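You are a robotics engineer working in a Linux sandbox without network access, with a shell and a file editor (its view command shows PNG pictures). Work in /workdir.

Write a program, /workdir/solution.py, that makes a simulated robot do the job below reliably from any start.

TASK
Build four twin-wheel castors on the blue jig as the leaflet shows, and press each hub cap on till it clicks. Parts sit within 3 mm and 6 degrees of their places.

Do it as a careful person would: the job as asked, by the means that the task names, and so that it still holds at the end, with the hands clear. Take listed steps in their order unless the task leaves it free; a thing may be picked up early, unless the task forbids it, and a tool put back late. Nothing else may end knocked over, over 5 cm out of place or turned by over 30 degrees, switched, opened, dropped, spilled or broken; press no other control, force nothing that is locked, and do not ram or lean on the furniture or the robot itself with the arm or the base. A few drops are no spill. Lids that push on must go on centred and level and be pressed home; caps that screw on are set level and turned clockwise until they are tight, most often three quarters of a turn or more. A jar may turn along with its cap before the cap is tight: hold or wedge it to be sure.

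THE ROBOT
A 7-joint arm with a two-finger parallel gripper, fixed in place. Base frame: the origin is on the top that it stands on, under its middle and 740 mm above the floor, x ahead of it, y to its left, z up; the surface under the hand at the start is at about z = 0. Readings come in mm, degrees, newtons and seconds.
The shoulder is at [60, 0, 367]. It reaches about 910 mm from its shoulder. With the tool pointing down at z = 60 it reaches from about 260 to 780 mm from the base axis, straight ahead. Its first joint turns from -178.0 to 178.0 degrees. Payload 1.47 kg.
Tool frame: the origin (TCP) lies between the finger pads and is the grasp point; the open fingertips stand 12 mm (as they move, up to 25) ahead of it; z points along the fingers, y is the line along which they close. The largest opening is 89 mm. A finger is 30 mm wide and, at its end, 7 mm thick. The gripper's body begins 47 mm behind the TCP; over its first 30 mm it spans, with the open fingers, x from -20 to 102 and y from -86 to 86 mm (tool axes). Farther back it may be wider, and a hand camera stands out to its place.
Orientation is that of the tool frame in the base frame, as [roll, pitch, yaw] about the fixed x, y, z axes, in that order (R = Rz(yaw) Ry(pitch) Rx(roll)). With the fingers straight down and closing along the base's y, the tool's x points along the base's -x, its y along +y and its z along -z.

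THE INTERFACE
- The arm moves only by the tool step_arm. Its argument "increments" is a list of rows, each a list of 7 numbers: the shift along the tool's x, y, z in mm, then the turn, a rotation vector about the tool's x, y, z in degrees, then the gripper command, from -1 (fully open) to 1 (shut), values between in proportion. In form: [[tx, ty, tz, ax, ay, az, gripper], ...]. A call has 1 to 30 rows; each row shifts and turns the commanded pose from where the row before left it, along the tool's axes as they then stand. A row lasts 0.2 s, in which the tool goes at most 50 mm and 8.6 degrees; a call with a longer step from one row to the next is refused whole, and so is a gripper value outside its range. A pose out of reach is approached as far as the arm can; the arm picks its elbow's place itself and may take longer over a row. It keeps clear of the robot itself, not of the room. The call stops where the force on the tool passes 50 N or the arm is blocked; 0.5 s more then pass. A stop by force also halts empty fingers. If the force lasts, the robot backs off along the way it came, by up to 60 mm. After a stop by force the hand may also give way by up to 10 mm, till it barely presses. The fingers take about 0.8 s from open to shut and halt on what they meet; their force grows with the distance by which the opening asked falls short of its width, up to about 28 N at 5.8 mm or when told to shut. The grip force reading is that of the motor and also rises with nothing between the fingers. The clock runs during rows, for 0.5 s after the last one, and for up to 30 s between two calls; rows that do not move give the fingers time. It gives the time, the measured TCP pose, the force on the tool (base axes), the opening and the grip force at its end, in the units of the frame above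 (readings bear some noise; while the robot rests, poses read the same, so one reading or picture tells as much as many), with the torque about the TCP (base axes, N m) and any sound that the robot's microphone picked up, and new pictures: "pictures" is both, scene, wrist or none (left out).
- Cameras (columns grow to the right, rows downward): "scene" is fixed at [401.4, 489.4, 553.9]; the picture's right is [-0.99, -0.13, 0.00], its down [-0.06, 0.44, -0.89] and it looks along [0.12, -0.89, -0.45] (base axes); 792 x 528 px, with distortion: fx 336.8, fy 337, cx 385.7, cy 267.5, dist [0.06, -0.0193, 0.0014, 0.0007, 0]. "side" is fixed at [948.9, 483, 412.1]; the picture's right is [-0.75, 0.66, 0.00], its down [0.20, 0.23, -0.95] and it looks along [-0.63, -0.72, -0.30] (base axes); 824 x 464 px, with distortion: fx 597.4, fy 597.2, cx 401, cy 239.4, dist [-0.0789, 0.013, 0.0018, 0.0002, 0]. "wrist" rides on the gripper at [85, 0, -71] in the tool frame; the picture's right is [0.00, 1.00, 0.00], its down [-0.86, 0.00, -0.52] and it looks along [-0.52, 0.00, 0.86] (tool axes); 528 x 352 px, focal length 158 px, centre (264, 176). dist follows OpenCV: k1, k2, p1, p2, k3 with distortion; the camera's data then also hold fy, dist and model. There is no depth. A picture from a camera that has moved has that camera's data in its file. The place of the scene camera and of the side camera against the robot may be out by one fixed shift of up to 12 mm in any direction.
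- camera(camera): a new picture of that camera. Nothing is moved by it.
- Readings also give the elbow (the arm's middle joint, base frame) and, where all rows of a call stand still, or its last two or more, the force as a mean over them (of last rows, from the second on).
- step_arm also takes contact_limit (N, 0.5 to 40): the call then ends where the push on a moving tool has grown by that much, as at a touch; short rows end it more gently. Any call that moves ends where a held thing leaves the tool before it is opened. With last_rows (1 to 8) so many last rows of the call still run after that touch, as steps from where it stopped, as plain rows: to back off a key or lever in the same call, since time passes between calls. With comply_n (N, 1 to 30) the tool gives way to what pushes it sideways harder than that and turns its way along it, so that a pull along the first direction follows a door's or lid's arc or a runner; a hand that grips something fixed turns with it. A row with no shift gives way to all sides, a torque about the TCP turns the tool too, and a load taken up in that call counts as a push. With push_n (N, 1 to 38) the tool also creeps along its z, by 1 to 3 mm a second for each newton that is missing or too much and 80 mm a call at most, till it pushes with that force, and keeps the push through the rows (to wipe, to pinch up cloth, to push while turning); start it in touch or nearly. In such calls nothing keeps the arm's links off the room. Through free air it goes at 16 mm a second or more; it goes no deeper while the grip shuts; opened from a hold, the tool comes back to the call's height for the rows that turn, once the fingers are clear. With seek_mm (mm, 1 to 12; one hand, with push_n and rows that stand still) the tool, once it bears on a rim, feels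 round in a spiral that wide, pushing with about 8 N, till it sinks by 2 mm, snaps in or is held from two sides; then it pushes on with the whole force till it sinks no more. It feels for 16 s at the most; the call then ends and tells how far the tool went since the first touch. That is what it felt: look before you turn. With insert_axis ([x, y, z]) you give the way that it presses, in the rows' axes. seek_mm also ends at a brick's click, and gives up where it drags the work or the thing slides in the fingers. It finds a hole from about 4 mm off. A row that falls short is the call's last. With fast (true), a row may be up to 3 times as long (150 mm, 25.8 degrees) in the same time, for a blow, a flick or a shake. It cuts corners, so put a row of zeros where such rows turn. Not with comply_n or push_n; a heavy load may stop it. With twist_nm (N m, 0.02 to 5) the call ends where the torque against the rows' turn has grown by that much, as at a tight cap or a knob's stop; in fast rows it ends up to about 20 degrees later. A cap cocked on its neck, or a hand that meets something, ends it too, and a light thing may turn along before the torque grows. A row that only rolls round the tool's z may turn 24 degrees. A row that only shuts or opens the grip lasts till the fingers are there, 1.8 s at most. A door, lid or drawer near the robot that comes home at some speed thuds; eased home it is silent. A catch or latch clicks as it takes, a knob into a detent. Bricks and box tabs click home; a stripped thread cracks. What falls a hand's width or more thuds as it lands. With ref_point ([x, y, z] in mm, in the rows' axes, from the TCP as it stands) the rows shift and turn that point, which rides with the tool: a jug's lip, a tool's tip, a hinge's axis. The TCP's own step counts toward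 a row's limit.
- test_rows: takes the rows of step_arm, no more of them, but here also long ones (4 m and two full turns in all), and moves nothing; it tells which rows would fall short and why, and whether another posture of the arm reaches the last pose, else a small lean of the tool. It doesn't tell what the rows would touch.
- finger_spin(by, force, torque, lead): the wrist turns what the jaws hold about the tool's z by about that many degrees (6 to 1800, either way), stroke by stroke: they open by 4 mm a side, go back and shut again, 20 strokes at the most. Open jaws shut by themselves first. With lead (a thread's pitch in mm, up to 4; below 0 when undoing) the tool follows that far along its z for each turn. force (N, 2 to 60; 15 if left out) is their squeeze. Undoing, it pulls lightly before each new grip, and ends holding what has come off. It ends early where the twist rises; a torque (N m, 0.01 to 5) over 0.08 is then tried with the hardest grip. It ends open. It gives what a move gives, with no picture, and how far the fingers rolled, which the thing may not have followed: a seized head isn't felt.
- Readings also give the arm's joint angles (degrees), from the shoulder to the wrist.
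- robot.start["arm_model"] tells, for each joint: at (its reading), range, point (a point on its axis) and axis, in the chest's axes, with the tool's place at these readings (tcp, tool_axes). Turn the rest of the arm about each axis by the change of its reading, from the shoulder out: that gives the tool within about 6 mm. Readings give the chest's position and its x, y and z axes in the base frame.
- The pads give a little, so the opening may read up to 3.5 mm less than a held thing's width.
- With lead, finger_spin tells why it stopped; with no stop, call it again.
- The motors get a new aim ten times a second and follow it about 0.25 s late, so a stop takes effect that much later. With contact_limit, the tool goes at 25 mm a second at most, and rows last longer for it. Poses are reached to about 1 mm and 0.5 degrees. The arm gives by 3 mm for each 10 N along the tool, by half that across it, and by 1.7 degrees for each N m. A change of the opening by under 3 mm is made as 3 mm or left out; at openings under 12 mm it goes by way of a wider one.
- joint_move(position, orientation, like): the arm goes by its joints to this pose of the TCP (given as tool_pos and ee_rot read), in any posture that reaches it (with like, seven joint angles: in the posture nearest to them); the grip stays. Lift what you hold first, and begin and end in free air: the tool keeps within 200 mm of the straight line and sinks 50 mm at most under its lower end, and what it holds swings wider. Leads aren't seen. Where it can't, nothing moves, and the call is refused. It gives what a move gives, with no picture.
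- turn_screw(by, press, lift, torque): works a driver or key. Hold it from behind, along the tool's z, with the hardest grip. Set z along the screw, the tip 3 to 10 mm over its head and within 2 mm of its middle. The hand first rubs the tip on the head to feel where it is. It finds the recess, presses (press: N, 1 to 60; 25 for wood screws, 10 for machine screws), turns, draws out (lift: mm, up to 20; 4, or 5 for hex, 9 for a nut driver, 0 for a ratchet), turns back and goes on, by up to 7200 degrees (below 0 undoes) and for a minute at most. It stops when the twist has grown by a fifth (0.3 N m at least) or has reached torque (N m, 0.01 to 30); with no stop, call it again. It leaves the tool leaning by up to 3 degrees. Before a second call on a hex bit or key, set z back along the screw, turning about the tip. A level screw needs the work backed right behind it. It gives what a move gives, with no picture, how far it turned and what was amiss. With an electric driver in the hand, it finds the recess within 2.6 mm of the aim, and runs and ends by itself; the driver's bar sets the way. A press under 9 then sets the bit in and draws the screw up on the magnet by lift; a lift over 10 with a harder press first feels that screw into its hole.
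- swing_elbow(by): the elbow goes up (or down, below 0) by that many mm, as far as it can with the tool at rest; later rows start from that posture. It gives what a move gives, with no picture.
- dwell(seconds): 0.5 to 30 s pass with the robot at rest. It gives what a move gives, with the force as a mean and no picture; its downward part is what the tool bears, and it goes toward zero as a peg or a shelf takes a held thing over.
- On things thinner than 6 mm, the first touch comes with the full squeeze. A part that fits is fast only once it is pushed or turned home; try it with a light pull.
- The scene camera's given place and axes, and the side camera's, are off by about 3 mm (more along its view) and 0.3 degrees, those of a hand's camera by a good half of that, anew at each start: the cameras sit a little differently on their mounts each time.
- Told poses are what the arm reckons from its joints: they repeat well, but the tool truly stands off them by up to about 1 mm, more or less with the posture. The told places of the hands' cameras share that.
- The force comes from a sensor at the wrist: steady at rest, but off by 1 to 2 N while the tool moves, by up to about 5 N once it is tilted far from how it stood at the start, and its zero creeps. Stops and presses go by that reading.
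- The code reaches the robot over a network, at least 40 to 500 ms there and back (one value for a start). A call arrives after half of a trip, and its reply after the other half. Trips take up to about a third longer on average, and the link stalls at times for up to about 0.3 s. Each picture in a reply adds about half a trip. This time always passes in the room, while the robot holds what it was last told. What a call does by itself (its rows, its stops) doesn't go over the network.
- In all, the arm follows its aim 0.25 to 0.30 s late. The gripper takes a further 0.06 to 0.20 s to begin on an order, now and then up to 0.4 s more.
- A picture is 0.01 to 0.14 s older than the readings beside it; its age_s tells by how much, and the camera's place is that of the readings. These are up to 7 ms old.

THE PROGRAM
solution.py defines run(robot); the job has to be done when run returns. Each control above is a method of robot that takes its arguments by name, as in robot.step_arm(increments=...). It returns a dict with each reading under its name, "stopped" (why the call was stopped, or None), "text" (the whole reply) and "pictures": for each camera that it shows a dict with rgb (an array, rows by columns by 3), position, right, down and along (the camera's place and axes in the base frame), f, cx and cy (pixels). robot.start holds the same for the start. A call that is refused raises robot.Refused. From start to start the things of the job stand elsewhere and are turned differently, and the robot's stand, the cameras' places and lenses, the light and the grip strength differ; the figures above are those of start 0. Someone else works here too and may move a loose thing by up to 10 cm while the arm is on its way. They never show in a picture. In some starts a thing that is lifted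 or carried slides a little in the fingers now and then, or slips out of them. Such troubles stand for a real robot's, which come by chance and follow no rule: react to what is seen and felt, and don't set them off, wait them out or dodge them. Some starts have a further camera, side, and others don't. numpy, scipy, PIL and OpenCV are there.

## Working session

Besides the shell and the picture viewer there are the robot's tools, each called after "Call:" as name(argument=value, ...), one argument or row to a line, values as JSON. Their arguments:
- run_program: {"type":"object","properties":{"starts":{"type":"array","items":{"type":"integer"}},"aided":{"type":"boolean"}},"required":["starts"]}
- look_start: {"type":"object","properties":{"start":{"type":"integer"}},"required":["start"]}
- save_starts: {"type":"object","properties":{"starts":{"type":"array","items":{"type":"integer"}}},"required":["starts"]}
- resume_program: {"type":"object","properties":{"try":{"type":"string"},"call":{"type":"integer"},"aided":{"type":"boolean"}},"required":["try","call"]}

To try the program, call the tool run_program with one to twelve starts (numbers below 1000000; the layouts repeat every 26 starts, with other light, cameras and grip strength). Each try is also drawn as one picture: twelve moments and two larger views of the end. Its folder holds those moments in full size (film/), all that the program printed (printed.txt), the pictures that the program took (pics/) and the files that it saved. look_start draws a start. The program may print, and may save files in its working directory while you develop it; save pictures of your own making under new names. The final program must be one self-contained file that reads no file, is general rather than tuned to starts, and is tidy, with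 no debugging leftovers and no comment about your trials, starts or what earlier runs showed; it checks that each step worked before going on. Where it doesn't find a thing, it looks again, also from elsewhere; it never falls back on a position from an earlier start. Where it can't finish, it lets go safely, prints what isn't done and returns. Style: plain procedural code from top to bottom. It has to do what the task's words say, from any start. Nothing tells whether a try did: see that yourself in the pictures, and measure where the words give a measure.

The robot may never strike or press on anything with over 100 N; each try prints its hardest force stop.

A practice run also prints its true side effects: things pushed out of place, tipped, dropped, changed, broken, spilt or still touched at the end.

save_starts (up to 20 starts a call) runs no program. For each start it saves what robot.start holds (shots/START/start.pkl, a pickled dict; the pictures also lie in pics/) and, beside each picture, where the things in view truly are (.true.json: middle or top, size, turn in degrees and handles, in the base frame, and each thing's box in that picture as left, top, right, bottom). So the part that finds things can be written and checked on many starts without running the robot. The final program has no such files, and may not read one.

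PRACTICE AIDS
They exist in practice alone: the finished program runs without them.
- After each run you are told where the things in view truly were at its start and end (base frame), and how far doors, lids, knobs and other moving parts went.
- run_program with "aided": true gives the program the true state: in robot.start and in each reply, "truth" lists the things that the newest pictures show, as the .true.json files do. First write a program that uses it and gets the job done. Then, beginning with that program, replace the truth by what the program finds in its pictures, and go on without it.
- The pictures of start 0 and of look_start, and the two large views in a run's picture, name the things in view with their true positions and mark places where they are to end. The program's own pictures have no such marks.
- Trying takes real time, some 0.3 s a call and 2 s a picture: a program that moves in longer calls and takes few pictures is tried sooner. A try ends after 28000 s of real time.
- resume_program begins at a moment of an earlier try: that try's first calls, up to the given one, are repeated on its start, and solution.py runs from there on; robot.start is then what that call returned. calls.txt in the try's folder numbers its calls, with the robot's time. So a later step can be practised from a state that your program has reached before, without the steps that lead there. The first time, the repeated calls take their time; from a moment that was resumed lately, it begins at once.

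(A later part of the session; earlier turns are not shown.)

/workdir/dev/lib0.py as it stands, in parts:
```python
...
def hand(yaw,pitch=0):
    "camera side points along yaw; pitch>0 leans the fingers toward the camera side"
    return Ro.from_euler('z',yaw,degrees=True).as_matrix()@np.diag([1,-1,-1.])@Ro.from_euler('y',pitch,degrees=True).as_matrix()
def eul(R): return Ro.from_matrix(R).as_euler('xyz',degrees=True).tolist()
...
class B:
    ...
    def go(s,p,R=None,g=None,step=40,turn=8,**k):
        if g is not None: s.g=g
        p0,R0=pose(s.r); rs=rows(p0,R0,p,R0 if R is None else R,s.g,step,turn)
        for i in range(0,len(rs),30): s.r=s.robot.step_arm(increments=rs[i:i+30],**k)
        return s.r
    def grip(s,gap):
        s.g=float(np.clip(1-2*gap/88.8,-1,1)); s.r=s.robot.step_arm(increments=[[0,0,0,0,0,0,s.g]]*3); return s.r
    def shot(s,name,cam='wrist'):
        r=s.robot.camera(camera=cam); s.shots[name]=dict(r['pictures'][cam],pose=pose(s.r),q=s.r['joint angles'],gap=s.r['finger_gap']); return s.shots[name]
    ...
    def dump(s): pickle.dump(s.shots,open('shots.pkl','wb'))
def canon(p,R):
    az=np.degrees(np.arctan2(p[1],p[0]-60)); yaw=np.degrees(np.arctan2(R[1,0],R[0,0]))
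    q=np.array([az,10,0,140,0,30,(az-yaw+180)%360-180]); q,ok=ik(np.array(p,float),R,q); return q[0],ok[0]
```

View /tmp/a.png

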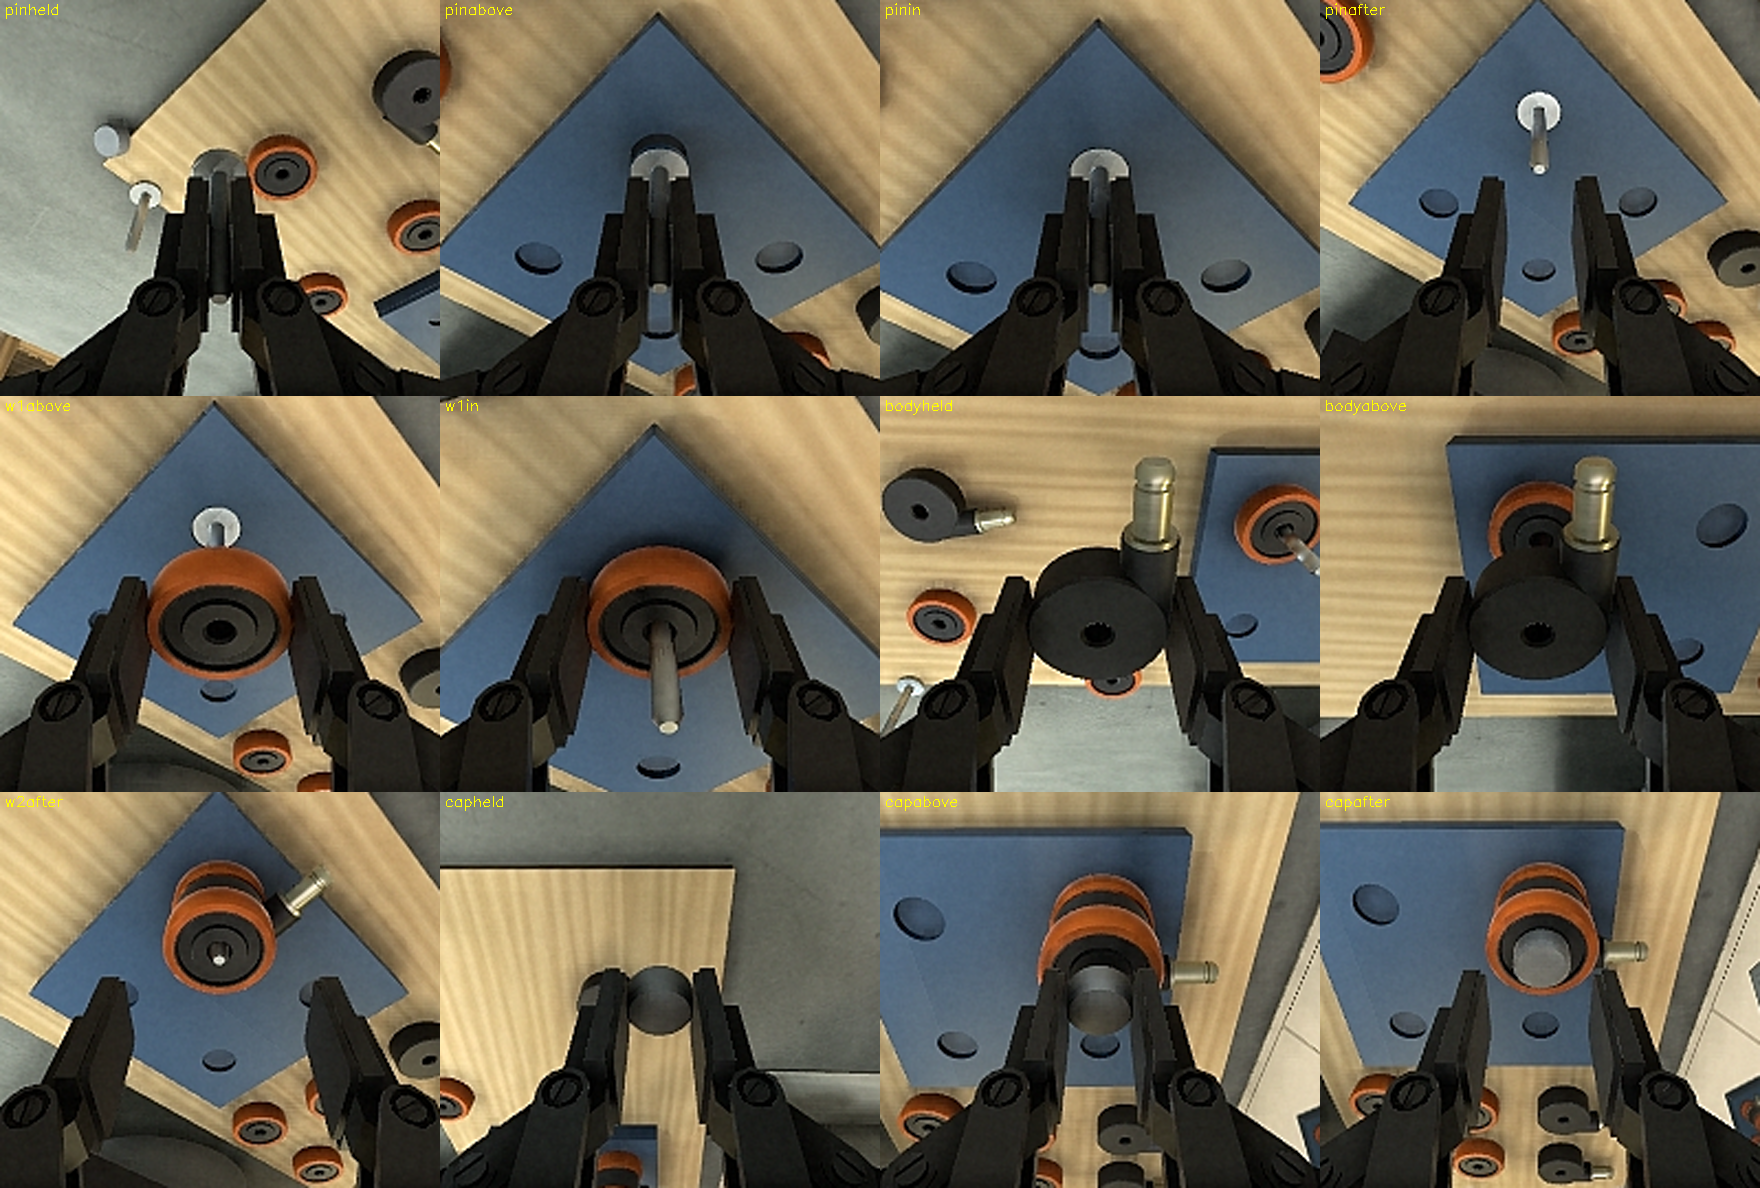

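```bash
cd /workdir/dev; cat > /workdir/solution.py <<'EOF'
import sys,os,re
sys.path.insert(0,'/workdir/dev')
from lib0 import *
def run(robot):
    b=B(robot)
    def s(t):
        r=b.r; print(t,r['tool_pos'],r['ee_rot'],'F',r['force'],r['finger_gap'],(r['stopped'] or '')[:18],{k:v for k,v in r.items() if k not in ('time','tool_pos','ee_rot','force','finger_gap','finger_force','joint angles','stopped','text','pictures','elbow','chest position','chest axes','wrist_torque',"joints allow a turn about the tool's z of",'mean force') and not k.startswith('stopped')})
    def raw(rs,**k): b.r=robot.step_arm(increments=rs,**k)
    b.go([300,300,250],hand(180)); q=canon([300,300,200],hand(0))[0]
    b.r=robot.joint_move(position=[300,300,200],orientation=eul(hand(0)),like=q.tolist())
    for d in (0.3,)*8+(-0.6,)*5+(1,)*3:
        raw([[d,0,0,0,0,0,-1]]); print(d,b.r['tool_pos'],end=' | ')
    print()
    P=np.array([326.3,216.]); R=hand(0)
    x,y,z=245,522,9+34+25
    b.go([x,y,150],R); b.grip(30); b.go([x,y,z+30]); b.go([x,y,z],step=10); b.grip(0); s('grip'); b.go([x,y,150],step=20); b.go([*P,150]);b.go([*P,95])
    for d in ((0,0),(1,0),(-1,0),(0,1),(0,-1),(1.7,0),(-1.7,0),(0,1.7),(0,-1.7),(2.5,0),(0,2.5)):
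        b.go([*(P+d),90]); b.shot(f'a{d}'); p=b.r['tool_pos']; raw([[0,0,1,0,0,0,1]]*14,contact_limit=5); s(f'{d} {p}'); b.go([*(P+d),95])
    for d in ((2,0),(-1.5,-2),(0,3)):
        b.go([*(P+d),90]); raw([[0,0,1,0,0,0,1]]*14,contact_limit=3); s(f'{d}'); t=b.r['time']
        raw([[0,0,0,0,0,0,1]]*3,push_n=6,seek_mm=5); s('seek %.1f'%(b.r['time']-t)); b.shot(f's{d}'); b.go([*P,95])
    b.dump()
EOF
```

```text
(no output)
```

Call:
run_program(
  starts=[3],
)

```text
start 3: the program ran to its end; ended at 138 s after 85 calls; force stops 0; side effects: castor axle3 is still touched; picture: runs/009_start3/film.png
truly, at the start (base frame, mm): axle pin middle [144.0, 501.0, 39.0], turned -24.0 degrees; orange wheel middle [166.0, 313.0, 17.0], turned 150.0 degrees; orange wheel middle [276.0, 325.0, 17.0], turned -36.0 degrees; castor body middle [362.0, 324.0, 18.0], turned -90.0 degrees; axle pin middle [185.0, -155.0, 39.0], turned -90.0 degrees; orange wheel middle [191.0, 29.0, 17.0], turned -144.0 degrees; orange wheel middle [265.0, 15.0, 17.0], turned -90.0 degrees; castor body middle [362.0, 14.0, 18.0], turned -90.0 degrees; axle pin middle [245.0, 522.0, 39.0], turned -145.0 degrees; orange wheel middle [135.0, 430.0, 15.0], turned -7.0 degrees; orange wheel middle [234.0, 449.0, 17.0], turned 145.0 degrees; castor body middle [334.0, 421.0, 18.0], turned -171.0 degrees; axle pin middle [245.0, -155.0, 39.0], turned -90.0 degrees; orange wheel middle [185.0, -67.0, 17.0], turned -90.0 degrees; orange wheel middle [265.0, -67.0, 17.0], turned -90.0 degrees; castor body middle [362.0, -74.0, 18.0], turned -90.0 degrees
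truly, at the end (base frame, mm): axle pin middle [144.0, 501.0, 39.0], turned -24.0 degrees; orange wheel middle [166.0, 313.0, 17.0], turned 150.0 degrees; orange wheel middle [276.0, 325.0, 17.0], turned -36.0 degrees; castor body middle [362.0, 324.0, 18.0], turned -90.0 degrees; axle pin middle [185.0, -155.0, 39.0], turned -90.0 degrees; orange wheel middle [191.0, 29.0, 17.0], turned -144.0 degrees; orange wheel middle [265.0, 15.0, 17.0], turned -90.0 degrees; castor body middle [362.0, 14.0, 18.0], turned -90.0 degrees; axle pin middle [328.0, 216.0, 67.0], turned -130.0 degrees; orange wheel middle [135.0, 430.0, 15.0], turned -7.0 degrees; orange wheel middle [234.0, 449.0, 17.0], turned 145.0 degrees; castor body middle [334.0, 421.0, 18.0], turned -171.0 degrees; axle pin middle [245.0, -155.0, 39.0], turned -90.0 degrees; orange wheel middle [185.0, -67.0, 17.0], turned -90.0 degrees; orange wheel middle [265.0, -67.0, 17.0], turned -90.0 degrees; castor body middle [362.0, -74.0, 18.0], turned -90.0 degrees
0.3 [299.8, 299.9, 200.2] | 0.3 [299.8, 299.9, 200.2] | 0.3 [301.1, 300.4, 200.3] | 0.3 [301.0, 300.4, 200.3] | 0.3 [301.0, 300.4, 200.3] | 0.3 [302.6, 299.9, 200.0] | 0.3 [302.4, 299.9, 200.0] | 0.3 [302.4, 299.9, 200.0] | -0.6 [302.4, 299.9, 200.0] | -0.6 [301.1, 300.1, 200.2] | -0.6 [301.0, 300.3, 200.1] | -0.6 [299.7, 299.7, 200.1] | -0.6 [299.9, 299.8, 200.1] | 1 [299.9, 299.7, 200.1] | 1 [301.0, 300.1, 199.9] | 1 [302.5, 299.5, 199.7] | 
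grip [244.7, 521.5, 68.7] [179.8, 0.0, -0.2] F [-0.1, 0.2, 0.0] 7.9  {}
(0, 0) [326.1, 216.2, 90.8] [326.4, 216.4, 80.6] [179.9, 0.0, -0.2] F [0.3, 0.6, 0.3] 7.9 stopped in row 13: {}
(1, 0) [327.8, 215.7, 90.0] [327.9, 216.1, 85.6] [179.9, 0.0, -0.1] F [0.5, 0.7, 0.3] 7.9 stopped in row 7:  {}
(-1, 0) [325.8, 216.3, 89.7] [326.2, 216.3, 80.7] [179.9, 0.0, -0.2] F [0.0, 0.4, 0.4] 7.9 stopped in row 12: {}
(0, 1) [326.6, 216.9, 90.7] [326.7, 217.4, 84.6] [179.9, 0.0, -0.2] F [0.4, 0.1, 0.0] 7.9 stopped in row 9:  {}
(0, -1) [327.3, 215.3, 90.9] [326.8, 215.2, 84.3] [179.9, 0.0, -0.2] F [-0.2, 0.6, 0.2] 7.9 stopped in row 9:  {}
(1.7, 0) [328.9, 216.2, 89.6] [328.6, 216.1, 85.4] [179.9, 0.0, -0.2] F [0.1, 0.5, 0.4] 7.9 stopped in row 8:  {}
(-1.7, 0) [324.7, 216.9, 89.8] [324.8, 216.7, 84.5] [179.9, 0.0, -0.2] F [0.6, 0.2, -0.1] 7.9 stopped in row 8:  {}
(0, 1.7) [326.8, 218.4, 89.9] [327.3, 218.2, 85.2] [179.9, 0.0, -0.2] F [0.3, 0.5, 0.0] 7.9 stopped in row 7:  {}
(0, -1.7) [327.0, 214.9, 90.5] [326.8, 215.2, 84.4] [179.9, 0.0, -0.2] F [0.4, 0.7, 0.2] 7.9 stopped in row 8:  {}
(2.5, 0) [328.3, 216.5, 89.8] [328.9, 216.6, 85.3] [179.9, 0.0, -0.2] F [0.3, 0.4, 0.0] 7.9 stopped in row 8:  {}
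(0, 2.5) [326.6, 218.1, 89.9] [326.9, 218.3, 85.1] [179.9, 0.0, -0.2] F [0.2, 0.4, 0.7] 7.9 stopped in row 8:  {}
(2, 0) [328.9, 216.3, 85.2] [179.9, 0.0, -0.2] F [0.3, 0.5, -0.7] 7.9 stopped in row 6:  {}
seek 17.3 [336.8, 211.9, 84.9] [-179.7, -0.2, -0.1] F [0.0, 3.8, 5.7] 7.9  {'the tool went since the first touch': [8.2, -4.2, -0.3]}
(-1.5, -2) [325.0, 215.5, 83.0] [-180.0, 0.1, -0.2] F [-0.4, 1.5, -0.7] 7.9 stopped in row 10: {}
seek 17.5 [328.2, 214.7, 79.2] [-179.6, 0.0, 0.6] F [-3.1, 3.8, 5.6] 7.9  {'the tool went since the first touch': [3.4, -0.6, -0.8]}
(0, 3) [326.4, 219.8, 84.0] [-179.9, -0.1, 0.5] F [0.1, 0.9, -0.1] 7.9 stopped in row 9:  {}
seek 12.8 [322.2, 216.1, 79.3] [179.6, -0.6, 0.1] F [0.5, 0.3, -0.3] 7.9 stopped in row 3:  {'the tool went since the first touch': [-4.2, -3.7, -4.5]}
```

```bash
cd /workdir/runs; head -11 $(ls -d 0*_start3 | tail -1)/printed.txt | cut -c1-700
```

```text
0.3 [299.8, 299.9, 200.2] | 0.3 [299.8, 299.9, 200.2] | 0.3 [301.1, 300.4, 200.3] | 0.3 [301.0, 300.4, 200.3] | 0.3 [301.0, 300.4, 200.3] | 0.3 [302.6, 299.9, 200.0] | 0.3 [302.4, 299.9, 200.0] | 0.3 [302.4, 299.9, 200.0] | -0.6 [302.4, 299.9, 200.0] | -0.6 [301.1, 300.1, 200.2] | -0.6 [301.0, 300.3, 200.1] | -0.6 [299.7, 299.7, 200.1] | -0.6 [299.9, 299.8, 200.1] | 1 [299.9, 299.7, 200.1] | 1 [301.0, 300.1, 199.9] | 1 [302.5, 299.5, 199.7] | 
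grip [244.7, 521.5, 68.7] [179.8, 0.0, -0.2] F [-0.1, 0.2, 0.0] 7.9  {}
(0, 0) [326.1, 216.2, 90.8] [326.4, 216.4, 80.6] [179.9, 0.0, -0.2] F [0.3, 0.6, 0.3] 7.9 stopped in row 13: {}
(1, 0) [327.8, 215.7, 90.0] [327.9, 216.1, 85.6] [179.9, 0.0, -0.1] F [0.5, 0.7, 0.3] 7.9 stopped in row 7:  {}
(-1, 0) [325.8, 216.3, 89.7] [326.2, 216.3, 80.7] [179.9, 0.0, -0.2] F [0.0, 0.4, 0.4] 7.9 stopped in row 12: {}
(0, 1) [326.6, 216.9, 90.7] [326.7, 217.4, 84.6] [179.9, 0.0, -0.2] F [0.4, 0.1, 0.0] 7.9 stopped in row 9:  {}
(0, -1) [327.3, 215.3, 90.9] [326.8, 215.2, 84.3] [179.9, 0.0, -0.2] F [-0.2, 0.6, 0.2] 7.9 stopped in row 9:  {}
(1.7, 0) [328.9, 216.2, 89.6] [328.6, 216.1, 85.4] [179.9, 0.0, -0.2] F [0.1, 0.5, 0.4] 7.9 stopped in row 8:  {}
(-1.7, 0) [324.7, 216.9, 89.8] [324.8, 216.7, 84.5] [179.9, 0.0, -0.2] F [0.6, 0.2, -0.1] 7.9 stopped in row 8:  {}
(0, 1.7) [326.8, 218.4, 89.9] [327.3, 218.2, 85.2] [179.9, 0.0, -0.2] F [0.3, 0.5, 0.0] 7.9 stopped in row 7:  {}
(0, -1.7) [327.0, 214.9, 90.5] [326.8, 215.2, 84.4] [179.9, 0.0, -0.2] F [0.4, 0.7, 0.2] 7.9 stopped in row 8:  {}
```

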